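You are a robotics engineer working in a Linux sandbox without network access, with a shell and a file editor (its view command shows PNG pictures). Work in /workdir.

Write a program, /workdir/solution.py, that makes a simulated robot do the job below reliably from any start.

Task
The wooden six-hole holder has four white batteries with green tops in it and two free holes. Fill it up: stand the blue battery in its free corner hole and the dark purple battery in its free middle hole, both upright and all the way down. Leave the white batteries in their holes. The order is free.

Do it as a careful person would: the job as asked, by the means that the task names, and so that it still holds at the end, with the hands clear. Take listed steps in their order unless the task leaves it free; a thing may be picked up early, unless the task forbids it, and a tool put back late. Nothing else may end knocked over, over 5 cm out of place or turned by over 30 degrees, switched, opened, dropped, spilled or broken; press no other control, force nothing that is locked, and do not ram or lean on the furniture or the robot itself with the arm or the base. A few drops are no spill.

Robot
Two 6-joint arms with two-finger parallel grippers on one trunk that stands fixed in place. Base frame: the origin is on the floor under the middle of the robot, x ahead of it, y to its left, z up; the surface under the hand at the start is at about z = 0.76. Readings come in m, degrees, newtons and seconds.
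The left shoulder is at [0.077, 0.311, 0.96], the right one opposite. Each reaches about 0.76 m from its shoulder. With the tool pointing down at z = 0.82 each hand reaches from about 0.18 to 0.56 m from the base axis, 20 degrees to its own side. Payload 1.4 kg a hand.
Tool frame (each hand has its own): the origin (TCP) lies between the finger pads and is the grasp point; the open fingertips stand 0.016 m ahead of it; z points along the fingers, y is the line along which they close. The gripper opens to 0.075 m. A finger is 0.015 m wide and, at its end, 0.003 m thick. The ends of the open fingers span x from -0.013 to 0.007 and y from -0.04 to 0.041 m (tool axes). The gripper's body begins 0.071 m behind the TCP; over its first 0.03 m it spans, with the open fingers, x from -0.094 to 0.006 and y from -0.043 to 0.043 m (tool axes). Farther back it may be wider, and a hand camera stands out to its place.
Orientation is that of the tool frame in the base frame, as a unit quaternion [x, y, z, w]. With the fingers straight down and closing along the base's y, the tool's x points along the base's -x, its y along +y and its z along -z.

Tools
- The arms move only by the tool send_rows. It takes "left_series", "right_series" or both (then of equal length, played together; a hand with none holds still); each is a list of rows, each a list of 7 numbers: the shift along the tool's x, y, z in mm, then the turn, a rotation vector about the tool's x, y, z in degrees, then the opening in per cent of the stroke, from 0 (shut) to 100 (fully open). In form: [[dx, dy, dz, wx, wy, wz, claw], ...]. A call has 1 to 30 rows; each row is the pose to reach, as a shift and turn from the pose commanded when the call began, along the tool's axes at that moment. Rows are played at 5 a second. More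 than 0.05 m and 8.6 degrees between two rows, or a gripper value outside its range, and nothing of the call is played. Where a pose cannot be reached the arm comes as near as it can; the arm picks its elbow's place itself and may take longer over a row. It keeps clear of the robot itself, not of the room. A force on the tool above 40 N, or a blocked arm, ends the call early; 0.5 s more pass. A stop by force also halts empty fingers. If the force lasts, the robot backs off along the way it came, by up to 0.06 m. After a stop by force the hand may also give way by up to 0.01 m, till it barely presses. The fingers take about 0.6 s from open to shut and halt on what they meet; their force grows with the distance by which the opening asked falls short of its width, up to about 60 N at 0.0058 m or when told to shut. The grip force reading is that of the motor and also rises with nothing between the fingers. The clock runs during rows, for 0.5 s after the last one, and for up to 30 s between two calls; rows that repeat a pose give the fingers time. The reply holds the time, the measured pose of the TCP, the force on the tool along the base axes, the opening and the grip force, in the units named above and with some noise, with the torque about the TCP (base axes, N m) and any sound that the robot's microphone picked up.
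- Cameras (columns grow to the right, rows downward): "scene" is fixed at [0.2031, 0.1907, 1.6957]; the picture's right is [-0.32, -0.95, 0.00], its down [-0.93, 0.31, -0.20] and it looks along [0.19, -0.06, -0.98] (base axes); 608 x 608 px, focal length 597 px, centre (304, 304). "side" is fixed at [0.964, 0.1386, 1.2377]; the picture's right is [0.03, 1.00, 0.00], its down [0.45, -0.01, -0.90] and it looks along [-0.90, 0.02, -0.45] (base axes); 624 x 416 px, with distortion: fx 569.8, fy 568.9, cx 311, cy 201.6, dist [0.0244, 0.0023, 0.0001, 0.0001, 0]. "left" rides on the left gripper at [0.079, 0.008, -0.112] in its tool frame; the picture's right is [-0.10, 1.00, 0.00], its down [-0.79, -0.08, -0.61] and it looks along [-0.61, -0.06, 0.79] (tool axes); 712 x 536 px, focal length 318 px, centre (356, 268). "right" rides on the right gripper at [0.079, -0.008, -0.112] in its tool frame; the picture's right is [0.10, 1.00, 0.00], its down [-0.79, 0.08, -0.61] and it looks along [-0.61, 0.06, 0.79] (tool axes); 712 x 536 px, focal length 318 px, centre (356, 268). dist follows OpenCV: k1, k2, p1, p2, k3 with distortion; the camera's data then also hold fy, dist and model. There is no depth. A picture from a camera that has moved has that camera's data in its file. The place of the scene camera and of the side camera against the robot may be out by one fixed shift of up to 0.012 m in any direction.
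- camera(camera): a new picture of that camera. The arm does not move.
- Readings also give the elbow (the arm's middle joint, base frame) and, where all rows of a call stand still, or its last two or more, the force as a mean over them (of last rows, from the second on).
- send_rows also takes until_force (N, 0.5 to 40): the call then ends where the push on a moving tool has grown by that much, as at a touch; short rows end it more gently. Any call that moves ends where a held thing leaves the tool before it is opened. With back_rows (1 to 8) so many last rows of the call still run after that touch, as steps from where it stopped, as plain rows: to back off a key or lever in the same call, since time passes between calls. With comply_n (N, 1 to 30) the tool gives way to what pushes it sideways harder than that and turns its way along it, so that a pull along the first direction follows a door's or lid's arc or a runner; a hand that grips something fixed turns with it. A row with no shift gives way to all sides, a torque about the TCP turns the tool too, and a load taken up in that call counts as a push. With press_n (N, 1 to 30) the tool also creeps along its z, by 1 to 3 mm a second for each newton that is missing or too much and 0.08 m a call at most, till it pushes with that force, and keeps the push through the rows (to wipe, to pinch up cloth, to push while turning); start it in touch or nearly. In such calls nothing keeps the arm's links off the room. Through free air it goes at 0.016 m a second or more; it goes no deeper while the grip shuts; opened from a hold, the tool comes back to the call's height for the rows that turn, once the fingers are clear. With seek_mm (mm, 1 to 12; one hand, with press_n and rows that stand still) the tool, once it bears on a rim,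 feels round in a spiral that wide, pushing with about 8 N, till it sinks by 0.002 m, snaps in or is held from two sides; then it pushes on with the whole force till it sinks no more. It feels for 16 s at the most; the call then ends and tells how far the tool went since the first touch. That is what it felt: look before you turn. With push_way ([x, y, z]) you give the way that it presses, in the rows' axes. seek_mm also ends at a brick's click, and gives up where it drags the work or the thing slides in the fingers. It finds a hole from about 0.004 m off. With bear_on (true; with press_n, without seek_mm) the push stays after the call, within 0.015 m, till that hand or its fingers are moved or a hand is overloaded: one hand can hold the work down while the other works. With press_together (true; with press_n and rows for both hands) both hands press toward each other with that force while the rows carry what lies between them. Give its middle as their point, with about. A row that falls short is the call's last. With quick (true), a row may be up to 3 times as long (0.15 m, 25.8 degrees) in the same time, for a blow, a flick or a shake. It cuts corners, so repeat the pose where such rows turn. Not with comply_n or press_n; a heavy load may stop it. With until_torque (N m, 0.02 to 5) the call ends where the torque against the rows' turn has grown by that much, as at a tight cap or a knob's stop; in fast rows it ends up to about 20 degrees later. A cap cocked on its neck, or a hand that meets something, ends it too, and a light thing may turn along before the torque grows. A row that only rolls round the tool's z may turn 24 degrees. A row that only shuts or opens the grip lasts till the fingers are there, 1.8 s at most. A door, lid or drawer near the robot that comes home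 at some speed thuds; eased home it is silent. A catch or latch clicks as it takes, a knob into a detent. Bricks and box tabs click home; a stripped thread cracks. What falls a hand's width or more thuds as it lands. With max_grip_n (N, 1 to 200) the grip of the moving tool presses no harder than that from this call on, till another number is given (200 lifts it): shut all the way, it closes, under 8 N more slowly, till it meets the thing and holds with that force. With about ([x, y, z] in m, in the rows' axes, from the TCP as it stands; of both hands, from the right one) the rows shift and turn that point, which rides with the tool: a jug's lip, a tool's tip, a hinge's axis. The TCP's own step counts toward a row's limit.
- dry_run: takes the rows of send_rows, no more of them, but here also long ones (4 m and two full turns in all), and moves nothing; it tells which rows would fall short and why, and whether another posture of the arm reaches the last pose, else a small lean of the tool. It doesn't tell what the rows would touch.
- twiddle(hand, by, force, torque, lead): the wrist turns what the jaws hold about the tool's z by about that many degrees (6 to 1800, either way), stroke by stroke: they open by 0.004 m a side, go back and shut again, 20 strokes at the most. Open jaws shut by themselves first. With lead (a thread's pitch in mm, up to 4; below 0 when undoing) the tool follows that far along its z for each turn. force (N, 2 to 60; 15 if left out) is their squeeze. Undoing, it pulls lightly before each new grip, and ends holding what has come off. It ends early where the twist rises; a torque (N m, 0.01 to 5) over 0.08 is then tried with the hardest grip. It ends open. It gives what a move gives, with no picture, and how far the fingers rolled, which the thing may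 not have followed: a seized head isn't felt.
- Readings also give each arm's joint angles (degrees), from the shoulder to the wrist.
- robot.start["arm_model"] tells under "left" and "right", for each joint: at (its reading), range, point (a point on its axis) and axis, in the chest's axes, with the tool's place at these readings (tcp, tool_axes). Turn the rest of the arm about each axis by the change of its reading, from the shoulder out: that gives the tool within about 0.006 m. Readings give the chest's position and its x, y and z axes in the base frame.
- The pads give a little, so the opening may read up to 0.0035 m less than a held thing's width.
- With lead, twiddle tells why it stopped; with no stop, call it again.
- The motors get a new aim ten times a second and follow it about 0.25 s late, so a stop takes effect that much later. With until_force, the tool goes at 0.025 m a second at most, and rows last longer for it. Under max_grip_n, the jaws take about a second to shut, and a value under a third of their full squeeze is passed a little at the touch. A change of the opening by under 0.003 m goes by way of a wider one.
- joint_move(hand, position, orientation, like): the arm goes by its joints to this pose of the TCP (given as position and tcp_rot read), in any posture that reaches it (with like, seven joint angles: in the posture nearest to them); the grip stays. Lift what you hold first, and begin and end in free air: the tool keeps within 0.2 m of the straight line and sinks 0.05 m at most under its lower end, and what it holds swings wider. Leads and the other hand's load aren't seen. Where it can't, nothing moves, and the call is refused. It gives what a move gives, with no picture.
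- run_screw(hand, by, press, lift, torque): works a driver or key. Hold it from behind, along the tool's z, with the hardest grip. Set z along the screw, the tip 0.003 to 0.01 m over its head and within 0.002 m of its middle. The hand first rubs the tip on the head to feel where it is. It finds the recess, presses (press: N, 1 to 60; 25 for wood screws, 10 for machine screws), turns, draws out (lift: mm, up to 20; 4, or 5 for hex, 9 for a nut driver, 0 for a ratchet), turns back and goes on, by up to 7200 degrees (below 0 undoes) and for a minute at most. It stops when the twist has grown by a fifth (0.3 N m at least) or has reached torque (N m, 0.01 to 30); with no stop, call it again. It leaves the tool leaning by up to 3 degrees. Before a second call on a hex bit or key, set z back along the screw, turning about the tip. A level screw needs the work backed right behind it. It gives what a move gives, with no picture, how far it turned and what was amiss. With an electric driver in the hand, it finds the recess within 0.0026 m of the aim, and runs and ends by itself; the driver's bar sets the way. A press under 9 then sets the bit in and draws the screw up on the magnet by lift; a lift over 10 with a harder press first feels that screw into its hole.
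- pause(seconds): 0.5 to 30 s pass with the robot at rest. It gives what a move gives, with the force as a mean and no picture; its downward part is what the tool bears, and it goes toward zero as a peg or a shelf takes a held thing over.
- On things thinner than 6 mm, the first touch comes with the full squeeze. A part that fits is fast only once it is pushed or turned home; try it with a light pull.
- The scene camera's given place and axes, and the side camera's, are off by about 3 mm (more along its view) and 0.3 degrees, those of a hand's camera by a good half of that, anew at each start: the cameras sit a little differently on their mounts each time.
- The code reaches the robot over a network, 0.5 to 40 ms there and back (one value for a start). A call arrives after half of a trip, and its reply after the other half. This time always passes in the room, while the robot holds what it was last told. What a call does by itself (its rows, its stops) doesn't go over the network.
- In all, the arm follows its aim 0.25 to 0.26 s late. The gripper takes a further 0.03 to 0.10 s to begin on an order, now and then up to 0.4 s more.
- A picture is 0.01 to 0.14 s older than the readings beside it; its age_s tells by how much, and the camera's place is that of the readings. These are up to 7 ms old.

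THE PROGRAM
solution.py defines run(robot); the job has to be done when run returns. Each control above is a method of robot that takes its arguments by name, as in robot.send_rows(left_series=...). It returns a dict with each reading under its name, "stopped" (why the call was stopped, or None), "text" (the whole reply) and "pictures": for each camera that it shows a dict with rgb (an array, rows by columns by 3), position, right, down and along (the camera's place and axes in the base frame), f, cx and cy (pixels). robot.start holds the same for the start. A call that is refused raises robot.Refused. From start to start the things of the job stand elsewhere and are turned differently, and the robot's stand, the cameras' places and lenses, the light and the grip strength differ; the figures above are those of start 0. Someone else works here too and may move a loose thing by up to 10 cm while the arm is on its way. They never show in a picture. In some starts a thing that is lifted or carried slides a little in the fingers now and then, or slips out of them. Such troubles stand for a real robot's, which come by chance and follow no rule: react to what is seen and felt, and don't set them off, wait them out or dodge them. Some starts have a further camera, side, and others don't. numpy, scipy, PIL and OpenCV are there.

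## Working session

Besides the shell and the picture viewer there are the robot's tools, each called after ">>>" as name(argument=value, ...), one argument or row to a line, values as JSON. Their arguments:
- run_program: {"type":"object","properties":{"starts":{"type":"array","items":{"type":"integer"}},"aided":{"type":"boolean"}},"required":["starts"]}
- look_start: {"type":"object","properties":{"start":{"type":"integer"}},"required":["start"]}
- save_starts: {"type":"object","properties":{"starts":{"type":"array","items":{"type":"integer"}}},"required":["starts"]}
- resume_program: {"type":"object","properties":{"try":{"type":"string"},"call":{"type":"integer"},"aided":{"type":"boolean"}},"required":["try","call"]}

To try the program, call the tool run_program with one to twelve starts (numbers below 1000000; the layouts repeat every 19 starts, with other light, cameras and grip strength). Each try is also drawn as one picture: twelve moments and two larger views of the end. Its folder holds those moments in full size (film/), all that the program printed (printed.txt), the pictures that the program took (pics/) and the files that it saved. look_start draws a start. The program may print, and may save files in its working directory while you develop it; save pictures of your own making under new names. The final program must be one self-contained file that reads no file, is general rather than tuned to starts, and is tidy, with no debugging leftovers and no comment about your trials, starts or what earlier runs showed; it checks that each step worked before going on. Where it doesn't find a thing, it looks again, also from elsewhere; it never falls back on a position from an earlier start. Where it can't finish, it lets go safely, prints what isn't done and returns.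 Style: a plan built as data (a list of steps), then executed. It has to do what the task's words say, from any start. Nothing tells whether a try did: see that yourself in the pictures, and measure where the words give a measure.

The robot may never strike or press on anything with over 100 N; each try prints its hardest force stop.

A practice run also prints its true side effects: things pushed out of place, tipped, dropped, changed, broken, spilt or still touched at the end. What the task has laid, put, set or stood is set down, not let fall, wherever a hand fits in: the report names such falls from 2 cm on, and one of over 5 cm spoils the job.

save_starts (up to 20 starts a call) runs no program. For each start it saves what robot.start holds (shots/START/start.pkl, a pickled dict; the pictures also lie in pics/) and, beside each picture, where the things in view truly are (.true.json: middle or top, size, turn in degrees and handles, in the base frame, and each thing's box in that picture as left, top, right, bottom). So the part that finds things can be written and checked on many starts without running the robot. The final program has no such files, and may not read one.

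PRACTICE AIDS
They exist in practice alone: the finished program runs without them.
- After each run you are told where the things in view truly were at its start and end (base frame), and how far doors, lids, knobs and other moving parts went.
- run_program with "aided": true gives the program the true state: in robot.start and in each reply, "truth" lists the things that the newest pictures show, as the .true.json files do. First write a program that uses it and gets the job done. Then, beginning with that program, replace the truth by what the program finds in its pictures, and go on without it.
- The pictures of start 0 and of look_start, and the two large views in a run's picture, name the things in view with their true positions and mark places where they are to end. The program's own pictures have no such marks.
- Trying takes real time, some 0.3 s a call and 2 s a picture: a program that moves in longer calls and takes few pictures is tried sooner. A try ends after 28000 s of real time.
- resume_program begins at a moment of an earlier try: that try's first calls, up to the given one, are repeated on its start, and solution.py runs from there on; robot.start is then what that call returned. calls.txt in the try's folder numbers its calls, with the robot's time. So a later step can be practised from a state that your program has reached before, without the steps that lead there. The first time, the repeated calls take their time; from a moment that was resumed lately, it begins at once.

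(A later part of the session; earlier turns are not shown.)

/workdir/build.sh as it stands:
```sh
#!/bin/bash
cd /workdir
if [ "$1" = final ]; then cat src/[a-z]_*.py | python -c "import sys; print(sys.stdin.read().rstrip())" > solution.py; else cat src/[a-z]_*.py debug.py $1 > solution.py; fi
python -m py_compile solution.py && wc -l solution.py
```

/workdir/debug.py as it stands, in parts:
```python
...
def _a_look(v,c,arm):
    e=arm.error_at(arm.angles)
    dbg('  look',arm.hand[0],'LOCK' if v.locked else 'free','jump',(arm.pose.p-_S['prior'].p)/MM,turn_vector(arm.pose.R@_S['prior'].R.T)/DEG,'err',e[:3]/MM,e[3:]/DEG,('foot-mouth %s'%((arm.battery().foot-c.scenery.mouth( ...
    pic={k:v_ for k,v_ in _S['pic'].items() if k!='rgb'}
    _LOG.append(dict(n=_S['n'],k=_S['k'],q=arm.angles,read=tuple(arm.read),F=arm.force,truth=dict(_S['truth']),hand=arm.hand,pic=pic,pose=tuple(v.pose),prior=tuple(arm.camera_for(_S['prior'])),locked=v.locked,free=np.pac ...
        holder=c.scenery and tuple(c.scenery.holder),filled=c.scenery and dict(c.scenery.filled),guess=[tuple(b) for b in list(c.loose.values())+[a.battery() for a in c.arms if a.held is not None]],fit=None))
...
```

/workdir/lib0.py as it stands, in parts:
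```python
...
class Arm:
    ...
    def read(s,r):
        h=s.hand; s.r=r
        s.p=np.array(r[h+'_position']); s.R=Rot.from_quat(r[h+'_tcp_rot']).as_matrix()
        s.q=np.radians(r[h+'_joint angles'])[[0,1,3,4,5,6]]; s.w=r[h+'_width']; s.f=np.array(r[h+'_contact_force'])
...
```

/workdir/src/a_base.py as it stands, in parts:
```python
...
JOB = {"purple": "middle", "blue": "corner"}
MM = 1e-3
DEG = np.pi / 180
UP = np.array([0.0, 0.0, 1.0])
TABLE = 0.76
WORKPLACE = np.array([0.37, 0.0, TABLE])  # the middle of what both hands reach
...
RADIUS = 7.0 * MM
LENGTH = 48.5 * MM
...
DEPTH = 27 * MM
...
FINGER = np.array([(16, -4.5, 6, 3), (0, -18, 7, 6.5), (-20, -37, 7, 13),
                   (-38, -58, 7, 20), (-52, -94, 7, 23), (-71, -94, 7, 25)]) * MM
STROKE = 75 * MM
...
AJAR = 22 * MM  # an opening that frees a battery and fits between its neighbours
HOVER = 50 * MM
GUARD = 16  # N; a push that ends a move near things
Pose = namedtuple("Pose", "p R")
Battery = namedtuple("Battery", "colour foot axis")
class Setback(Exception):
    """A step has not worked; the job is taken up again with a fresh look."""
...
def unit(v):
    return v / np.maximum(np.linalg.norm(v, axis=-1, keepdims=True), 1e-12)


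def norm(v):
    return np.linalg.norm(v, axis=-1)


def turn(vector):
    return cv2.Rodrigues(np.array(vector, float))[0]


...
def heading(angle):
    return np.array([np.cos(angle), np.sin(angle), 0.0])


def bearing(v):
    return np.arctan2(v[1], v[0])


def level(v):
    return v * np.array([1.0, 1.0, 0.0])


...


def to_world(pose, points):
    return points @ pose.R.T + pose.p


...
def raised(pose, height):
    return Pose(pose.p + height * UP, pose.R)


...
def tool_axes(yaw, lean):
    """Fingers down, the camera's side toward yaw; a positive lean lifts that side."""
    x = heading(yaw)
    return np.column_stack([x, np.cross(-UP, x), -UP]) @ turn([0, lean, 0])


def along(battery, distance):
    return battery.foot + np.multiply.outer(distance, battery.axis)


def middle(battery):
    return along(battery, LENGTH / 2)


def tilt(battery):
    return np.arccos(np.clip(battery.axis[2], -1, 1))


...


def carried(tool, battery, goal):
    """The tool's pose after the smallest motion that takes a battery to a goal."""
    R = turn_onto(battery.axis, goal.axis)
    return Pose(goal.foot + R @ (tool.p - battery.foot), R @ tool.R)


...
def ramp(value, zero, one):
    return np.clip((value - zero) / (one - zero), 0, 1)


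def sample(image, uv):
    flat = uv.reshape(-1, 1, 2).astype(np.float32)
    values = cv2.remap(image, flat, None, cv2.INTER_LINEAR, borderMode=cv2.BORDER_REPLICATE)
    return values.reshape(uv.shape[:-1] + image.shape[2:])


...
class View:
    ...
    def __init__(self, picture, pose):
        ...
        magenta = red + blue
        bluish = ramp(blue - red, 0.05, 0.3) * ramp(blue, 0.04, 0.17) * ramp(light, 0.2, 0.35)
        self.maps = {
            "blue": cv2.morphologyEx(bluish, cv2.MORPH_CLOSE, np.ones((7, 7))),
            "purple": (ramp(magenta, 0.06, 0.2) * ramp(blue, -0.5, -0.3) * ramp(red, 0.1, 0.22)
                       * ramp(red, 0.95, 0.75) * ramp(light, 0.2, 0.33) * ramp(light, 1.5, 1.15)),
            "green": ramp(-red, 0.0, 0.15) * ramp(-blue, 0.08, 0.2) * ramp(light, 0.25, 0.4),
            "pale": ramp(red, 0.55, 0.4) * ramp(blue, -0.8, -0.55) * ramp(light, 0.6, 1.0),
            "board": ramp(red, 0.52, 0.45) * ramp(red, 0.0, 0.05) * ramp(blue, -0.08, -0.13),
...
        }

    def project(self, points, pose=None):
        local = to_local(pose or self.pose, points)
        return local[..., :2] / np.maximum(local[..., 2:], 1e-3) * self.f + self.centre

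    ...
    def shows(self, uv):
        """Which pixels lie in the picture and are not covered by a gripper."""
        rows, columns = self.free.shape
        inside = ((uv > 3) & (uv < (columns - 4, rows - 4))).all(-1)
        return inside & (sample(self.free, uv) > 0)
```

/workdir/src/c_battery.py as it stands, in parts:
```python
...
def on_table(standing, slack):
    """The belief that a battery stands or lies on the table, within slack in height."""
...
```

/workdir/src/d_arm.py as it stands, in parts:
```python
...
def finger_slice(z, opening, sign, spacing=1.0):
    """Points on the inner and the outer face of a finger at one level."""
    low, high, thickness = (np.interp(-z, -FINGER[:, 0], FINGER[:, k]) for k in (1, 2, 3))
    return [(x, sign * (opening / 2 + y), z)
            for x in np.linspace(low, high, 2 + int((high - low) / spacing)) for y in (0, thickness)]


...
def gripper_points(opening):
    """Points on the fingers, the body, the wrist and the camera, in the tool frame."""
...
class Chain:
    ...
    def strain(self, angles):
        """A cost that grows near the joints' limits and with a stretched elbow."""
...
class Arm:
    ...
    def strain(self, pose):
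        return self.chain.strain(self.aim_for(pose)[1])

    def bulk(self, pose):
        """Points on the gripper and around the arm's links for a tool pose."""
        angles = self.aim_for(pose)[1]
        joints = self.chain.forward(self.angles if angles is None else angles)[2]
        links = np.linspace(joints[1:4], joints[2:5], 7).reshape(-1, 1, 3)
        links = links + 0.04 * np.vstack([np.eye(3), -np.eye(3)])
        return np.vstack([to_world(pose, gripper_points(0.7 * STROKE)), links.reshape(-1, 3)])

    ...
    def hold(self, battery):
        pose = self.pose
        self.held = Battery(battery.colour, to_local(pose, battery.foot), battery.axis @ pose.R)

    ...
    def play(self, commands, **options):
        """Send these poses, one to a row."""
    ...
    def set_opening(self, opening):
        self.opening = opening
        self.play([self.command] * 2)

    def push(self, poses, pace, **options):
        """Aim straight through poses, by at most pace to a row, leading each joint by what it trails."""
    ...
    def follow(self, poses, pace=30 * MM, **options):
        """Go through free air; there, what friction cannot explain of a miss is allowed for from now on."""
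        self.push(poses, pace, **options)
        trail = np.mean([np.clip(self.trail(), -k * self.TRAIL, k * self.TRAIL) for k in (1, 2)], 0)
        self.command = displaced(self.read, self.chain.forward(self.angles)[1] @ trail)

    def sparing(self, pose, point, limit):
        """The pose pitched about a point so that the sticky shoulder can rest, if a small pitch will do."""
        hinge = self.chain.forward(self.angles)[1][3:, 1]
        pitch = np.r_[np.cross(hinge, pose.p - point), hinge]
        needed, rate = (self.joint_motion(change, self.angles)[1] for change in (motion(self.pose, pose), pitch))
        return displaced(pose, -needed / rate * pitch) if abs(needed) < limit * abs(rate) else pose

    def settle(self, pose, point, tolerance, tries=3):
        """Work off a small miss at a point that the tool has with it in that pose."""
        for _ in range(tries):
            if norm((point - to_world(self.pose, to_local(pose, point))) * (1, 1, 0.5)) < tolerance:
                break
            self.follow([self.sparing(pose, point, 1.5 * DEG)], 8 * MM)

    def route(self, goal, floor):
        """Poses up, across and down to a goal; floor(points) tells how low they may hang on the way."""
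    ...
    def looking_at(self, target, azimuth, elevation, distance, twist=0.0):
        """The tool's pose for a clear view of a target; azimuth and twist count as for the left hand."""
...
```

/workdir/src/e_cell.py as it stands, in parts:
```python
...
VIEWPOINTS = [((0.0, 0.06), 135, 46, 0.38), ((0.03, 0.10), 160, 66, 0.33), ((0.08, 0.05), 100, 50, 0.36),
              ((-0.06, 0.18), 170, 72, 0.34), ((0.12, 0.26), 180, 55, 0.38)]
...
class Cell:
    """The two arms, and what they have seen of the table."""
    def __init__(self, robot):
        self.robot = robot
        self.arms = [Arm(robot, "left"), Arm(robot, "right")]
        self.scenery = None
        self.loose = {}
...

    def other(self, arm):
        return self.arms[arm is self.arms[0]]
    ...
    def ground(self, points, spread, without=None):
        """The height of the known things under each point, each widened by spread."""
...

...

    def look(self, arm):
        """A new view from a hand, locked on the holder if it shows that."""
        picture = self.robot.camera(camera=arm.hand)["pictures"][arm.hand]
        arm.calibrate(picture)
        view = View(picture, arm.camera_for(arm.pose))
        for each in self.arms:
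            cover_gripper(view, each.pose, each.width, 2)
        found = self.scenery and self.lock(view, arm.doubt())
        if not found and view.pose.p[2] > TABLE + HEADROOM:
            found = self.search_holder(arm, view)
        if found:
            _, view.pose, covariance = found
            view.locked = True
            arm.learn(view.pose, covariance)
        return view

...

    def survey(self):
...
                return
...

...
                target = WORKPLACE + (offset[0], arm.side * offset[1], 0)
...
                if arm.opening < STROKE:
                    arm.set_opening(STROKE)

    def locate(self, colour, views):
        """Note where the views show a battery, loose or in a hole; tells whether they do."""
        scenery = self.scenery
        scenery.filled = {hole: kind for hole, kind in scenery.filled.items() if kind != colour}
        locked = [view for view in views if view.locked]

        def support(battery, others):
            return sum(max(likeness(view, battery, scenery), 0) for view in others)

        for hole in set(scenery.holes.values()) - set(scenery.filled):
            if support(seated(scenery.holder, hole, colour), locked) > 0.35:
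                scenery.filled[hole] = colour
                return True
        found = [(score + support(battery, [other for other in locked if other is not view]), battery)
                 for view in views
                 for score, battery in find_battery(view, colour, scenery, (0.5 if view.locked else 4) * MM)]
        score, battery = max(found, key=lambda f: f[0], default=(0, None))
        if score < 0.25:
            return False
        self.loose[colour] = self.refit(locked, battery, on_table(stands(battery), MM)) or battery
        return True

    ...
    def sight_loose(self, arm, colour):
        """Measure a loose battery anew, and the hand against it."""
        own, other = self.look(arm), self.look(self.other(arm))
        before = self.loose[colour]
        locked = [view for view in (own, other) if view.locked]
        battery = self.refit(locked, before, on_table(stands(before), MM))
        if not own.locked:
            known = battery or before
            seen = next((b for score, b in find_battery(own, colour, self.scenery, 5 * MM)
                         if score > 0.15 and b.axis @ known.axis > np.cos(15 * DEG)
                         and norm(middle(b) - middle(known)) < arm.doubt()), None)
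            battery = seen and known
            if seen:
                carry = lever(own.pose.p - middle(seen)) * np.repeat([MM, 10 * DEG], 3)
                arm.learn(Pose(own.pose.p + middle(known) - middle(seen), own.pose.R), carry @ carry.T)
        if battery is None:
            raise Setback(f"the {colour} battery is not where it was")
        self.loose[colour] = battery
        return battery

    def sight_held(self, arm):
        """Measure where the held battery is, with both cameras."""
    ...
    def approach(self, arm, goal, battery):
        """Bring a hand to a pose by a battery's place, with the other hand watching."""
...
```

>>> run_program(
  starts=[1,4],
  aided=true,
)

```text
start 1: the program ran to its end; ended at 126 s after 140 calls; force stops 0; side effects: cell task is still touched; picture: runs/010_start1/film.png
truly, at the start (base frame, m): zinc carbon battery middle [0.41, 0.075, 0.767], turned -180.0 degrees; wooden battery holder front left hole top [0.338, -0.085, 0.763], turned 90.0 degrees; alkaline battery middle [0.404, -0.121, 0.785], turned -148.0 degrees; wooden battery holder front middle hole top [0.338, -0.055, 0.763], turned 90.0 degrees; square wooden frame middle [0.326, 0.123, 0.761], turned 90.0 degrees; rechargeable battery middle [0.308, -0.085, 0.788], turned 90.0 degrees; rechargeable battery middle [0.308, -0.055, 0.788], turned 90.0 degrees; rechargeable battery middle [0.308, -0.025, 0.788], turned 90.0 degrees; rechargeable battery middle [0.338, -0.025, 0.788], turned 90.0 degrees; wooden battery holder middle [0.323, -0.055, 0.775], turned 90.0 degrees; paper label middle [0.523, 0.128, 0.76], turned 90.0 degrees; fourth label right end middle [0.523, 0.151, 0.76], turned to -0.0 degrees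 (shut -150.0, open 150.0); fourth label left end middle [0.523, 0.106, 0.76], turned to -0.0 degrees (shut -150.0, open 150.0); motor rig first spring contact middle [0.396, 0.342, 0.775], slid to -0.0 (shut 0.0, open 0.004); torch head middle [0.56, 0.25, 0.821], turned 90.0 degrees; first label right end middle [0.483, -0.204, 0.76], turned to -0.0 degrees (shut -150.0, open 150.0)
truly, at the end (base frame, m): zinc carbon battery middle [0.41, 0.075, 0.767], turned -180.0 degrees; wooden battery holder front left hole top [0.33, -0.089, 0.763], turned 87.0 degrees; alkaline battery middle [0.333, -0.06, 0.835], turned -158.0 degrees; wooden battery holder front middle hole top [0.332, -0.059, 0.763], turned 87.0 degrees; rechargeable battery middle [0.301, -0.058, 0.788], turned 87.0 degrees; rechargeable battery middle [0.334, -0.029, 0.788], turned 88.0 degrees; rechargeable battery middle [0.3, -0.088, 0.788], turned 87.0 degrees; rechargeable battery middle [0.303, -0.028, 0.788], turned 87.0 degrees; wooden battery holder middle [0.317, -0.059, 0.775], turned 87.0 degrees; square wooden frame middle [0.326, 0.123, 0.761], turned 90.0 degrees; long wooden template middle [0.504, -0.05, 0.761], turned 90.0 degrees; second label right end middle [0.526, -0.088, 0.76], turned to -0.0 degrees (shut -150.0, open 150.0); paper label middle [0.526, -0.11, 0.76], turned 90.0 degrees; second label left end middle [0.526, -0.132, 0.76], turned to -0.0 degrees (shut -150.0, open 150.0); paper label middle [0.526, 0.01, 0.76], turned 90.0 degrees; first label right end middle [0.483, -0.204, 0.76], turned to -0.0 degrees (shut -150.0, open 150.0)
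truly, parts that move: fourth label right end turns from -150 (shut) to 150 (open) degrees: -0 at the start, -0 to -0 on the way, -0 at the end; fourth label left end turns from -150 (shut) to 150 (open) degrees: -0 at the start, -0 to -0 on the way, -0 at the end; motor rig first spring contact slides from 0 (shut) to 4 (open) mm: -0 at the start, -0 to -0 on the way, -0 at the end; first label right end turns from -150 (shut) to 150 (open) degrees: -0 at the start, -0 to -0 on the way, -0 at the end; motor rig second spring contact slides from 0 (shut) to 4 (open) mm: -0 at the start, -0 to -0 on the way, -0 at the end; propeller turns from 0 (shut) to 360 (open) degrees: -0 at the start, -0 to -0 on the way, -0 at the end; first label left end turns from -150 (shut) to 150 (open) degrees: -0 at the start, -0 to -0 on the way, -0 at the end; third label right end turns from -150 (shut) to 150 (open) degrees: -0 at the start, -0 to -0 on the way, -0 at the end
Setback: end.

start 4: the program ran to its end; ended at 139 s after 145 calls; force stops 0; side effects: cell task is still touched; picture: runs/010_start4/film.png
truly, at the start (base frame, m): zinc carbon battery middle [0.41, 0.075, 0.767], turned -180.0 degrees; wooden battery holder front left hole top [0.338, -0.085, 0.763], turned 90.0 degrees; alkaline battery middle [0.439, -0.009, 0.785], turned 77.0 degrees; wooden battery holder front middle hole top [0.338, -0.055, 0.763], turned 90.0 degrees; propeller middle [0.342, 0.44, 0.826], turned to -0.0 degrees (shut 0.0, open 360.0); rechargeable battery middle [0.308, -0.085, 0.788], turned 90.0 degrees; rechargeable battery middle [0.308, -0.055, 0.788], turned 90.0 degrees; rechargeable battery middle [0.308, -0.025, 0.788], turned 90.0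 degrees; wooden battery holder middle [0.323, -0.055, 0.775], turned 90.0 degrees; rechargeable battery middle [0.338, -0.025, 0.788], turned 90.0 degrees; motor switch middle [0.395, 0.434, 0.795], turned to -0.0 degrees (shut 0.0, open 34.0); motor test rig middle [0.36, 0.4, 0.801], turned 90.0 degrees; motor rig second spring contact middle [0.344, 0.372, 0.775], slid to -0.0 (shut 0.0, open 0.004); motor rig first spring contact middle [0.396, 0.342, 0.775], slid to -0.0 (shut 0.0, open 0.004); wooden panel middle [0.23, 0.59, 0.763], turned 93.0 degrees; first label right end middle [0.483, -0.203, 0.76], turned to -0.0 degrees (shut -150.0, open 150.0)
truly, at the end (base frame, m): zinc carbon battery middle [0.41, 0.075, 0.767], turned -180.0 degrees; wooden battery holder front left hole top [0.335, -0.076, 0.763], turned 94.0 degrees; alkaline battery middle [0.333, -0.048, 0.835], turned 60.0 degrees; wooden battery holder front middle hole top [0.333, -0.046, 0.763], turned 94.0 degrees; rechargeable battery middle [0.303, -0.048, 0.788], turned 94.0 degrees; rechargeable battery middle [0.332, -0.017, 0.788], turned 93.0 degrees; rechargeable battery middle [0.305, -0.078, 0.788], turned 94.0 degrees; rechargeable battery middle [0.301, -0.018, 0.788], turned 94.0 degrees; wooden battery holder middle [0.318, -0.047, 0.775], turned 94.0 degrees; first label left end middle [0.483, -0.248, 0.76], turned to -0.0 degrees (shut -150.0, open 150.0); paper label middle [0.483, -0.226, 0.76], turned 90.0 degrees; square wooden frame middle [0.326, 0.123, 0.761], turned 90.0 degrees; first label right end middle [0.483, -0.203, 0.76], turned to -0.0 degrees (shut -150.0, open 150.0); long wooden template middle [0.504, -0.05, 0.761], turned 90.0 degrees; third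 label left end middle [0.526, -0.012, 0.76], turned to -0.0 degrees (shut -150.0, open 150.0); second label right end middle [0.526, -0.087, 0.76], turned to -0.0 degrees (shut -150.0, open 150.0)
truly, parts that move: propeller turns from 0 (shut) to 360 (open) degrees: -0 at the start, -0 to -0 on the way, -0 at the end; motor switch turns from 0 (shut) to 34 (open) degrees: -0 at the start, -0 to -0 on the way, -0 at the end; motor rig second spring contact slides from 0 (shut) to 4 (open) mm: -0 at the start, -0 to -0 on the way, -0 at the end; motor rig first spring contact slides from 0 (shut) to 4 (open) mm: -0 at the start, -0 to -0 on the way, -0 at the end; first label right end turns from -150 (shut) to 150 (open) degrees: -0 at the start, -0 to -0 on the way, -0 at the end; second label left end turns from -150 (shut) to 150 (open) degrees: -0 at the start, -0 to -0 on the way, -0 at the end; first label left end turns from -150 (shut) to 150 (open) degrees: -0 at the start, -0 to -0 on the way, -0 at the end; third label left end turns from -150 (shut) to 150 (open) degrees: -0 at the start, -0 to -0 on the way, -0 at the end
Setback: end.
```

```bash
cd /workdir; grep -hE "REP [ba]|SETB|Error" runs/010_start*/dbg.txt | sed -E 's/^\[[^]]*\] REP//; s/ F \[[^]]*\]//; s/, 0.775\]//' | cut -c1-110
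```

```text
 before e=0 h=-1.5 [2.6 0.9 4.7] [-19.4  -0.1] truez 3 20 H [0.323, -0.055 90.0
 b caught [ 0.7  0.1 -3.4] [-19.4   0. ] truez -5 20 H [0.322, -0.056 89.0
 after [ -0.5   0.7 -14.5] [-0.2  0.3] truez -15 1 H [0.322, -0.056 89.0
 before e=1 h=-1.5 [1.4 1.  3. ] [-19.5  -0.1] truez 1 20 H [0.321, -0.056 89.0
 b caught [ 0.2  0.4 -1. ] [-19.7   0.4] truez -3 20 H [0.321, -0.056 89.0
 after [-0.3  0.7 -9.7] [-0.1  0.3] truez -10 0 H [0.321, -0.056 89.0
 before e=-1 h=-1.5 [ 2.1 -0.1  3.3] [-20.1  -0.2] truez 2 20 H [0.321, -0.056 89.0
 b caught [-0.3 -0.6  0.2] [-19.9  -0.1] truez -1 20 H [0.321, -0.056 89.0
 after [ 0.2 -0.7 -8. ] [ 0.4 -0.1] truez -8 1 H [0.321, -0.056 89.0
 before e=2 h=-1.5 [1.4 2.8 3.3] [-19.9   0.1] truez 2 20 H [0.321, -0.056 89.0
 b caught [-0.3  0.5  0.6] [-19.9   0.5] truez -1 20 H [0.321, -0.056 89.0
 after [0.6 0.1 0.6] [-0.3 -0. ] truez 0 1 H [0.321, -0.056 89.0
 before e=-2 h=-1.5 [ 2.5 -1.6  3.6] [-20.1  -0. ] truez 2 20 H [0.321, -0.056 89.0
 b caught [ 0.  -0.5 -0.6] [-20.1  -0.3] truez -2 20 H [0.32, -0.057 89.0
 after [-0.2 -0.8 -9.3] [-0.3 -0.2] truez -10 0 H [0.32, -0.057 89.0
 before e=0 h=-3 [ 1.9 -0.3  3.4] [-19.9   0.2] truez 2 20 H [0.32, -0.057 89.0
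 b caught [ 0.6 -0.1 -2.4] [-20.2   0. ] truez -4 21 H [0.319, -0.058 88.0
 after [-0.3  0.2 -9.6] [-0.4  0.3] truez -10 1 H [0.319, -0.058 88.0
 before e=1 h=-3 [2.  0.9 3.9] [-20.2  -0.1] truez 3 21 H [0.319, -0.058 88.0
 b caught [ 0.1  0.2 -1. ] [-20.6   0.1] truez -2 21 H [0.319, -0.058 88.0
 after [ 0.6  0.2 -8.9] [-0.   0.2] truez -9 0 H [0.319, -0.057 88.0
 before e=-1 h=-3 [ 1.6 -0.9  4.2] [-19.7   0.1] truez 3 20 H [0.319, -0.057 88.0
 b caught [ 0.7 -0.1 -3. ] [-20.3  -0.1] truez -5 21 H [0.318, -0.058 88.0
 after [ 0.2 -0.5 -9.9] [-0.1 -0.1] truez -10 1 H [0.318, -0.058 88.0
 before e=2 h=-3 [0.6 2.  3. ] [-19.4   0.1] truez 1 20 H [0.318, -0.059 88.0
 b caught [-0.2  0.5  0.2] [-20.2   0.1] truez -1 20 H [0.318, -0.058 88.0
 after [-0.3  0.5 -8.6] [-0.2  0.5] truez -9 0 H [0.317, -0.058 88.0
 before e=-2 h=-3 [ 4.  -2.6  4.6] [-20.2  -0.1] truez 3 21 H [0.317, -0.058 88.0
 b caught [ 0.2 -0.5 -1.3] [-20.3  -0.3] truez -3 21 H [0.317, -0.059 87.0
 after [ 0.4 -0.8 -8.8] [-0.4 -0.2] truez -9 1 H [0.317, -0.059 87.0
[140 126s] SETBACK end
 before e=0 h=-1.5 [0.9 0.2 2.4] [-18.1   0. ] truez 2 19 H [0.323, -0.055 90.0
 b caught [ 0.4 -0.3 -1.1] [-17.9   0.3] truez -2 19 H [0.323, -0.054 90.0
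 after [ -0.1   0.1 -10.1] [0.1 0.4] truez -10 0 H [0.322, -0.054 90.0
 before e=1 h=-1.5 [1.8 1.1 3.6] [-19.9  -0. ] truez 2 20 H [0.322, -0.053 91.0
 b caught [-0.3  0.2  0.3] [-19.6   0.2] truez -1 20 H [0.322, -0.053 91.0
 after [ 0.7  0.4 -7.4] [-0.   0.4] truez -7 0 H [0.322, -0.053 91.0
 before e=-1 h=-1.5 [ 3.7 -1.5  4.3] [-20.8   0.1] truez 3 21 H [0.323, -0.053 91.0
 b caught [-0.1 -0.8  1. ] [-20.1  -0. ] truez -1 20 H [0.323, -0.053 91.0
 after [ 1.  -0.7 -8.2] [-0.3 -0.1] truez -8 1 H [0.323, -0.053 90.0
 before e=2 h=-1.5 [1.9 1.8 3.6] [-20.3   0. ] truez 2 20 H [0.323, -0.053 90.0
 b caught [-0.1 -0.3  0.7] [-20.1   0.6] truez -1 20 H [0.323, -0.052 91.0
 after [ 0.7  0.2 -8.4] [-0.6  0.5] truez -9 1 H [0.324, -0.052 91.0
 before e=-2 h=-1.5 [ 2.1 -1.7  4.1] [-20.3  -0. ] truez 3 21 H [0.324, -0.052 91.0
 b caught [ 0.3 -1.1  0.5] [-20.2  -0.1] truez -1 21 H [0.323, -0.051 91.0
 after [ 0.4 -1.1 -7.4] [-0.3 -0.3] truez -7 1 H [0.323, -0.052 91.0
 before e=0 h=-3 [ 3.8 -0.2  4.3] [-20.8   0. ] truez 3 21 H [0.322, -0.052 91.0
 b caught [ 0.3 -0.7 -0.3] [-20.6   0.3] truez -2 21 H [0.322, -0.051 92.0
 after [ 0.9 -0.3 -6.9] [-0.6  0.4] truez -7 1 H [0.322, -0.051 92.0
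 before e=1 h=-3 [1.7 1.  4. ] [-20.5  -0.1] truez 3 21 H [0.322, -0.051 92.0
 b caught [ 0.7 -0.7 -1. ] [-21.    0.4] truez -3 21 H [0.321, -0.05 92.0
 after [ 1.2 -0.5  0.3] [-0.5  0.2] truez 0 1 H [0.321, -0.05 92.0
 before e=-1 h=-3 [ 1.8 -0.7  3.2] [-20.8   0. ] truez 1 21 H [0.321, -0.05 92.0
 b caught [ 0.4 -0.8 -0.2] [-21.3   0.1] truez -2 22 H [0.321, -0.05 92.0
 after [ 2.6 -0.9  0.6] [-0.9  0. ] truez 1 1 H [0.321, -0.05 92.0
 before e=2 h=-3 [2.5 3.4 3.1] [-20.8  -0.2] truez 2 21 H [0.321, -0.05 92.0
 b caught [-0.  -0.3  0.3] [-20.6   0.5] truez -1 21 H [0.32, -0.049 93.0
 after [ 1.  -0.  -6.4] [-0.5  0.4] truez -6 1 H [0.32, -0.049 93.0
 before e=-2 h=-3 [ 3.  -2.5  4. ] [-20.7  -0.2] truez 2 21 H [0.32, -0.049 93.0
 b caught [ 0.4 -0.6 -1.1] [-20.4   0. ] truez -3 21 H [0.318, -0.047 94.0
 after [ 0.6 -1.1 -8.1] [-0.5 -0. ] truez -8 1 H [0.318, -0.047 94.0
[145 139s] SETBACK end
```

```bash
cd /workdir; python - <<'EOF'
p='src/a_base.py'; s=open(p).read()
s=s.replace('''ramp(blue, -0.08, -0.13),
        }
''','''ramp(blue, -0.08, -0.13),
            "wood": ramp(red, 0.33, 0.42) * ramp(blue, -0.35, -0.5),
            "flat": cv2.erode(cv2.dilate(np.maximum(ramp(red - blue, 0.35, 0.5), ramp(light, 1.0, 1.3)),
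                                         np.ones((3, 3))), np.ones((13, 13))),
        }
''')
s=s.replace('''def carried(''','''def stands(battery):
    return tilt(battery) < 45 * DEG


def carried(''')
s=s.replace('''def to_world(''','''def under(points):
    """The spots on the table below points."""
    return level(points) + TABLE * UP


def to_world(''')
open(p,'w').write(s)

p='src/e_cell.py'; s=open(p).read()
s=s.replace('''        self.loose = {}

    def other''','''        self.loose = {}
        self.overviews = []

    def other''')
s=s.replace('''    def look(self, arm):''','''    def seen_as(self, surface, points):
        """How clearly any overview shows this kind of surface on the table under each point."""
        pixels = [(view, view.project(under(points))) for view in self.overviews if view.locked]
        return np.max([sample(view.maps[surface], uv) * view.shows(uv) for view, uv in pixels], 0)

    def look(self, arm):''')
i=s.index("    def survey("); j=s.index("    def locate(")
s=s[:i]+'''    def survey(self):
        """Find the holder and the batteries that are in no hand, from as many viewpoints as it takes."""
        self.overviews, self.loose = [], {}
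        holding = self.holding()
        wanted = [colour for colour in JOB if not holding or holding.held.colour != colour]
        for viewpoint in VIEWPOINTS:
            self.withdraw(viewpoint)
            self.overviews += [self.look(arm) for arm in self.arms]
            if any(view.locked for view in self.overviews) and all([self.locate(c, self.overviews) for c in wanted]):
                return
        if not any(view.locked for view in self.overviews):
            raise Setback("the holder is not to be seen")

    def withdraw(self, viewpoint):
        """Take the empty hands up to a viewpoint, the lower one first."""
        offset, azimuth, elevation, distance = viewpoint
        for arm in sorted(self.arms, key=lambda each: each.pose.p[2]):
            if arm.held is None:
                target = WORKPLACE + (offset[0], arm.side * offset[1], 0)
                pose = arm.looking_at(target, azimuth * DEG, elevation * DEG, distance)
                if self.holding():
                    busy = cKDTree(self.holding().bulk(self.holding().pose))
                    while busy.query(to_world(pose, gripper_points(STROKE)))[0].min() < 0.05:
                        pose = Pose(pose.p + (0, 0.02 * arm.side, 0), pose.R)
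                arm.follow(arm.route(pose, overhead))
                if arm.opening < STROKE:
                    arm.set_opening(STROKE)

'''+s[j:]
s=s.replace("on_table(tilt(battery) < 45 * DEG, MM)","on_table(stands(battery), MM)")
s=s.replace("        standing = tilt(before) < 45 * DEG\n","").replace("on_table(standing, MM)","on_table(stands(before), MM)")
open(p,'w').write(s)
EOF
cat > src/f_job.py <<'EOF'
# ---------------------------------------------------------------- choosing poses

YAWS = np.arange(0, 360, 15) * DEG


def cheapest(options):
    return min(options, key=lambda option: option[0])


def crowding(cell, pose, opening, colour):
    """A cost that grows as the gripper comes near to anything but the battery it is after."""
    local = gripper_points(opening)
    points, margin = to_world(pose, local), 0.05 * norm(local) - MM
    for spread, cost in ((6 * MM, 0.0), (4 * MM, 0.3), (2.5 * MM, 0.8), (MM, 2.0)):
        if (points[:, 2] - margin > cell.ground(points, spread + margin, colour)).all():
            low = (points[:, 2] < TABLE + 0.09) & (norm(local) > 0.06)
            return cost + min(0.03 * (low * (1 - cell.seen_as("flat", points))).sum(), 1.5)
    return np.inf


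def best_pose(cell, arm, poses, opening, colour):
    """The cost and the pose that suits an arm best."""
    def cost(pose):
        crowded = crowding(cell, pose, opening, colour)
        return crowded if crowded == np.inf else crowded + arm.strain(pose) + arm.strain(raised(pose, HOVER))
    return cheapest((cost(pose), pose) for pose in poses)


def placings(tool, battery, spot):
    """Tool poses that stand a battery, held as it is, on a spot."""
    upright = carried(tool, battery, Battery(battery.colour, spot, UP))
    return [Pose(spot + turn(yaw * UP) @ (upright.p - spot), turn(yaw * UP) @ upright.R) for yaw in YAWS]


def bare_spots(cell, battery):
    """Spots of bare table with room around them, on the battery's way to the holder; best first."""
    steps = np.arange(-0.15, 0.151, 0.015)
    here, mouth = under(middle(battery)), under(cell.scenery.mouth(JOB[battery.colour]))
    spots = (here + mouth) / 2 + np.array(list(itertools.product(steps, steps, [0])))
    disk = np.array([radius * heading(yaw) for radius in (6 * MM, 12 * MM, 19 * MM) for yaw in YAWS[::2]])
    costs = (10 * (1 - cell.seen_as("wood", spots[:, None] + disk)).mean(1)
             + 10 * (cell.ground(spots, 0.04, battery.colour) > TABLE)
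             + 4 * norm(spots - here) + 5 * norm(spots - mouth))
    chosen = []
    for spot in spots[np.argsort(costs)]:
        if len(chosen) < 4 and all(norm(spot - other) > 0.035 for other in chosen):
            chosen.append(spot)
    return chosen


def holds(battery):
    """Ways to hold a battery: for each its cost and the tool poses that give it."""
    if stands(battery):
        return [(-2 * lean, [Pose(along(battery, LENGTH), tool_axes(yaw, lean)) for yaw in YAWS])
                for lean in (0, -15 * DEG, -30 * DEG)]
    ways = []
    for cost, yaw, lean, distance in ((0, np.pi, 31 * DEG, 41 * MM), (2, 0, -47 * DEG, 43 * MM)):
        R = tool_axes(bearing(battery.axis) + yaw, lean)
        tips = (np.array(finger_slice(FINGER[0, 0], 0, 1)) @ R[2]).min()
        ways.append((cost, [Pose(along(battery, distance) + (MM - RADIUS - tips) * UP, R)]))
    return ways


def pose_in_hole(cell, arm, tool, battery):
    """The cost and the tool's pose with the battery, held as it is, down in its hole."""
    bottom = cell.scenery.mouth(JOB[battery.colour]) - DEPTH * UP
    return best_pose(cell, arm, placings(tool, battery, bottom), AJAR, battery.colour)


def pose_on_table(cell, arm, tool, battery):
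    """The cost, the tool's pose and the spot for standing the battery, held as it is, on the table."""
    options = []
    for rank, spot in enumerate(bare_spots(cell, battery)):
        cost, pose = best_pose(cell, arm, placings(tool, battery, spot), STROKE / 2, battery.colour)
        options.append((cost + 0.3 * rank, pose, spot))
        if cost < 1:
            break
    return cheapest(options)


def choose_grip(cell, battery):
    """The arm, pose and opening to take a battery with, so that it can be set down afterwards."""
    options = []
    for arm, (cost, poses) in itertools.product(cell.arms, holds(battery)):
        grips = [(*best_pose(cell, arm, poses, opening, battery.colour), opening) for opening in (STROKE / 2, AJAR)]
        grip_cost, grip, opening = grips[grips[1][0] + 0.5 < grips[0][0]]
        if grip_cost < np.inf:
            cost += (pose_in_hole if stands(battery) else pose_on_table)(cell, arm, grip, battery)[0]
        options.append((cost + grip_cost, arm, grip, opening))
    cost, arm, grip, opening = cheapest(options)
    if cost == np.inf:
        raise Setback(f"no hand can take the {battery.colour} battery")
    return arm, grip, opening


# ---------------------------------------------------------------- the steps

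# The way into a hole, as places of the battery's foot: mm beyond the hole as seen from the arm, mm above
# its mouth, and degrees by which the battery leans toward the arm. The low edge of the leaning battery
# dips in and is drawn against the rim, which centres it; then it is straightened on its way down.
POISED = [(3, 14, 20), (3, 7, 20), (2.5, 4, 20)]
HOOKING = [(2, -1.5, 20), (-7, -2.5, 20)]
STRAIGHTENING = [(-3.5, -6, 14), (-2.5, -9, 7), (-0.5, -11, 0)]


def pick_up(cell, colour):
    planned = cell.loose[colour]
    arm, grip, opening = choose_grip(cell, planned)
    cell.approach(arm, raised(grip, HOVER), planned)
    for height in (HOVER / 2, 4 * MM, 0):
        goal = raised(carried(grip, planned, cell.sight_loose(arm, colour)), height)
        arm.opening = opening
        above = raised(goal, arm.pose.p[2] - goal.p[2])
        arm.settle(above, above.p, 2.5 * MM)
        arm.follow([goal], 8 * MM, until_force=GUARD)
    arm.settle(goal, goal.p, 1.2 * MM, 2)
    arm.hold(cell.loose.pop(colour))
    arm.set_opening(0)


def let_go(arm, opening):
    """Ease off the push on the battery, open the fingers and take them up clear of it."""
    pose = arm.pose
    arm.play([arm.read])
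    arm.held = None
    arm.set_opening(opening)
    arm.follow([raised(pose, HOVER)], 6 * MM)


def stand_on_table(cell, colour):
    arm = cell.holding()
    cost, pose, spot = pose_on_table(cell, arm, arm.pose, arm.battery())
    if cost == np.inf:
        raise Setback(f"there is no way to stand the {colour} battery up")
    goal = Battery(colour, spot, UP)
    cell.approach(arm, raised(pose, HOVER / 2), goal)
    for height in (14 * MM, 5 * MM):
        battery = cell.sight_held(arm)
        arm.follow([raised(carried(arm.pose, battery, goal), height)], 5 * MM, until_force=GUARD)
    battery = cell.sight_held(arm)
    for depth in (2 * MM, 4 * MM, 6 * MM):
        goal = Battery(colour, under(battery.foot), UP)
        arm.push([raised(carried(arm.pose, battery, goal), -depth)], 2 * MM, until_force=GUARD)
        battery = cell.sight_held(arm)
        if battery.foot[2] < TABLE + 1.5 * MM and tilt(battery) < 5 * DEG:
            cell.loose[colour] = Battery(colour, under(battery.foot), UP)
            let_go(arm, STROKE / 2)
            return
    raise Setback(f"the {colour} battery has not come to stand")


def insert(cell, colour):
    arm, scenery = cell.holding(), cell.scenery
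    mouth = scenery.mouth(JOB[colour])
    cost, pose = pose_in_hole(cell, arm, arm.pose, arm.battery())
    if cost == np.inf:
        raise Setback(f"the {colour} battery cannot be put in as it is held")
    cell.approach(arm, raised(pose, DEPTH + 22 * MM), Battery(colour, mouth + 22 * MM * UP, UP))
    outward = unit(level(mouth - arm.chain.points[0]))

    def place(beyond, above, lean):
        foot = mouth + (beyond * outward + above * UP) * MM
        axis = np.cos(lean * DEG) * UP - np.sin(lean * DEG) * outward
        return carried(arm.pose, arm.battery(), Battery(colour, foot, axis)), foot

    def depth():
        if not cell.look(arm).locked:
            raise Setback("the holder is out of sight")
        return mouth[2] - arm.battery().foot[2]

    for _ in range(4):
        cell.sight_held(arm)
        arm.follow([place(*step)[0] for step in POISED[:-1]], 8 * MM)
        depth()
        arm.settle(*place(*POISED[-1]), MM)
        arm.push([arm.sparing(*place(*step), 8 * DEG) for step in HOOKING], 2 * MM)
        if depth() > -1.5 * MM:
            arm.push([place(*step)[0] for step in STRAIGHTENING], 2 * MM)
        if depth() > 3.5 * MM:
            arm.push([place(0, -DEPTH / MM - 3, 0)[0]], 4 * MM)
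            if depth() > DEPTH / 2:
                let_go(arm, AJAR)
                scenery.filled[scenery.holes[JOB[colour]]] = colour
                return
        arm.follow([raised(arm.pose, mouth[2] + 20 * MM - arm.battery().foot[2])], 5 * MM)
    raise Setback(f"the {colour} battery has not gone into its hole")


def make_plan(cell):
    """The steps that are still to do, as (action, colour); a standing battery comes first."""
    plan, arm = [], cell.holding()
    if arm:
        colour = arm.held.colour
        if -arm.held.axis[2] < np.cos(40 * DEG) or pose_in_hole(cell, arm, arm.pose, arm.battery())[0] == np.inf:
            plan += [(stand_on_table, colour), (pick_up, colour)]
        plan += [(insert, colour)]
    for colour, battery in sorted(cell.loose.items(), key=lambda item: tilt(item[1])):
        if not stands(battery):
            plan += [(pick_up, colour), (stand_on_table, colour)]
        plan += [(pick_up, colour), (insert, colour)]
    return plan


def run(robot):
    cell = Cell(robot)
    for _ in range(6):
        try:
            cell.survey()
            plan = make_plan(cell)
            if not plan:
                break
            for action, colour in plan:
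                action(cell, colour)
        except Setback as setback:
            print(f"Setback: {setback}.")


EOF
sed -i "s/grips\[grips\[1\]\[0\] + 0.5 < grips\[0\]\[0\]\]/grips[int(grips[1][0] + 0.5 < grips[0][0])]/" src/f_job.py
sed -i "s/'stand_up'/'stand_on_table'/; s/c.scenery.filled,\[c.scenery.mouth(n)\/MM for n in JOB.values()\])/{int(k):v for k,v in c.scenery.filled.items() if v!='white'})/" debug.py
python - <<'EOF'
s=open('/workdir/debug.py').read()
s=s.replace("""'err',e[:3]/MM,e[3:]/DEG)""","""'err',e[:3]/MM,e[3:]/DEG,('foot-mouth %s'%((arm.battery().foot-c.scenery.mouth(JOB[arm.held.colour]))/MM)) if arm.held is not None else '')""")
open('/workdir/debug.py','w').write(s)
EOF
./build.sh
```

```text
1462 solution.py
```

>>> run_program(
  starts=[1],
  aided=true,
)

```text
start 1: the program ran to its end; ended at 124 s after 101 calls; force stops 0; side effects: used is still touched; picture: runs/011_start1/film.png
truly, at the start (base frame, m): zinc carbon battery middle [0.41, 0.075, 0.767], turned -180.0 degrees; wooden battery holder front left hole top [0.338, -0.085, 0.763], turned 90.0 degrees; alkaline battery middle [0.404, -0.121, 0.785], turned -148.0 degrees; wooden battery holder front middle hole top [0.338, -0.055, 0.763], turned 90.0 degrees; square wooden frame middle [0.326, 0.123, 0.761], turned 90.0 degrees; rechargeable battery middle [0.308, -0.085, 0.788], turned 90.0 degrees; rechargeable battery middle [0.308, -0.055, 0.788], turned 90.0 degrees; rechargeable battery middle [0.308, -0.025, 0.788], turned 90.0 degrees; rechargeable battery middle [0.338, -0.025, 0.788], turned 90.0 degrees; wooden battery holder middle [0.323, -0.055, 0.775], turned 90.0 degrees; paper label middle [0.523, 0.128, 0.76], turned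 90.0 degrees; fourth label right end middle [0.523, 0.151, 0.76], turned to -0.0 degrees (shut -150.0, open 150.0); fourth label left end middle [0.523, 0.106, 0.76], turned to -0.0 degrees (shut -150.0, open 150.0); motor rig first spring contact middle [0.396, 0.342, 0.775], slid to -0.0 (shut 0.0, open 0.004); torch head middle [0.56, 0.25, 0.821], turned 90.0 degrees; first label right end middle [0.483, -0.204, 0.76], turned to -0.0 degrees (shut -150.0, open 150.0)
truly, at the end (base frame, m): zinc carbon battery middle [0.412, -0.087, 0.811], turned 97.0 degrees; wooden battery holder front left hole top [0.338, -0.085, 0.763], turned 90.0 degrees; alkaline battery middle [0.339, -0.055, 0.788], turned -163.0 degrees; wooden battery holder front middle hole top [0.338, -0.055, 0.763], turned 90.0 degrees; rechargeable battery middle [0.338, -0.025, 0.788], turned 90.0 degrees; wooden battery holder middle [0.323, -0.055, 0.775], turned 90.0 degrees; rechargeable battery middle [0.308, -0.085, 0.788], turned 90.0 degrees; rechargeable battery middle [0.308, -0.055, 0.788], turned 90.0 degrees; rechargeable battery middle [0.308, -0.025, 0.788], turned 90.0 degrees; long wooden template middle [0.504, -0.05, 0.761], turned 90.0 degrees; second label right end middle [0.526, -0.088, 0.76], turned to -0.0 degrees (shut -150.0, open 150.0); paper label middle [0.526, -0.11, 0.76], turned 90.0 degrees; second label left end middle [0.526, -0.132, 0.76], turned to -0.0 degrees (shut -150.0, open 150.0); first label right end middle [0.483, -0.204, 0.76], turned to -0.0 degrees (shut -150.0, open 150.0); third label left end middle [0.526, -0.012, 0.76], turned to -0.0 degrees (shut -150.0, open 150.0); paper label middle [0.526, 0.01, 0.76], turned 90.0 degrees
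truly, parts that move: fourth label right end turns from -150 (shut) to 150 (open) degrees: -0 at the start, -0 to -0 on the way, -0 at the end; fourth label left end turns from -150 (shut) to 150 (open) degrees: -0 at the start, -0 to -0 on the way, -0 at the end; motor rig first spring contact slides from 0 (shut) to 4 (open) mm: -0 at the start, -0 to -0 on the way, -0 at the end; first label right end turns from -150 (shut) to 150 (open) degrees: -0 at the start, -0 to -0 on the way, -0 at the end; motor rig second spring contact slides from 0 (shut) to 4 (open) mm: -0 at the start, -0 to -0 on the way, -0 at the end; propeller turns from 0 (shut) to 360 (open) degrees: -0 at the start, -0 to -0 on the way, -0 at the end; first label left end turns from -150 (shut) to 150 (open) degrees: -0 at the start, -0 to -0 on the way, -0 at the end; third label right end turns from -150 (shut) to 150 (open) degrees: -0 at the start, -0 to -0 on the way, -0 at the end
Setback: the blue battery has shifted in the fingers.
Setback: the blue battery has shifted in the fingers.
Setback: the blue battery has shifted in the fingers.
Setback: the blue battery has shifted in the fingers.
Setback: the blue battery has shifted in the fingers.
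Setback: the blue battery has shifted in the fingers.
```

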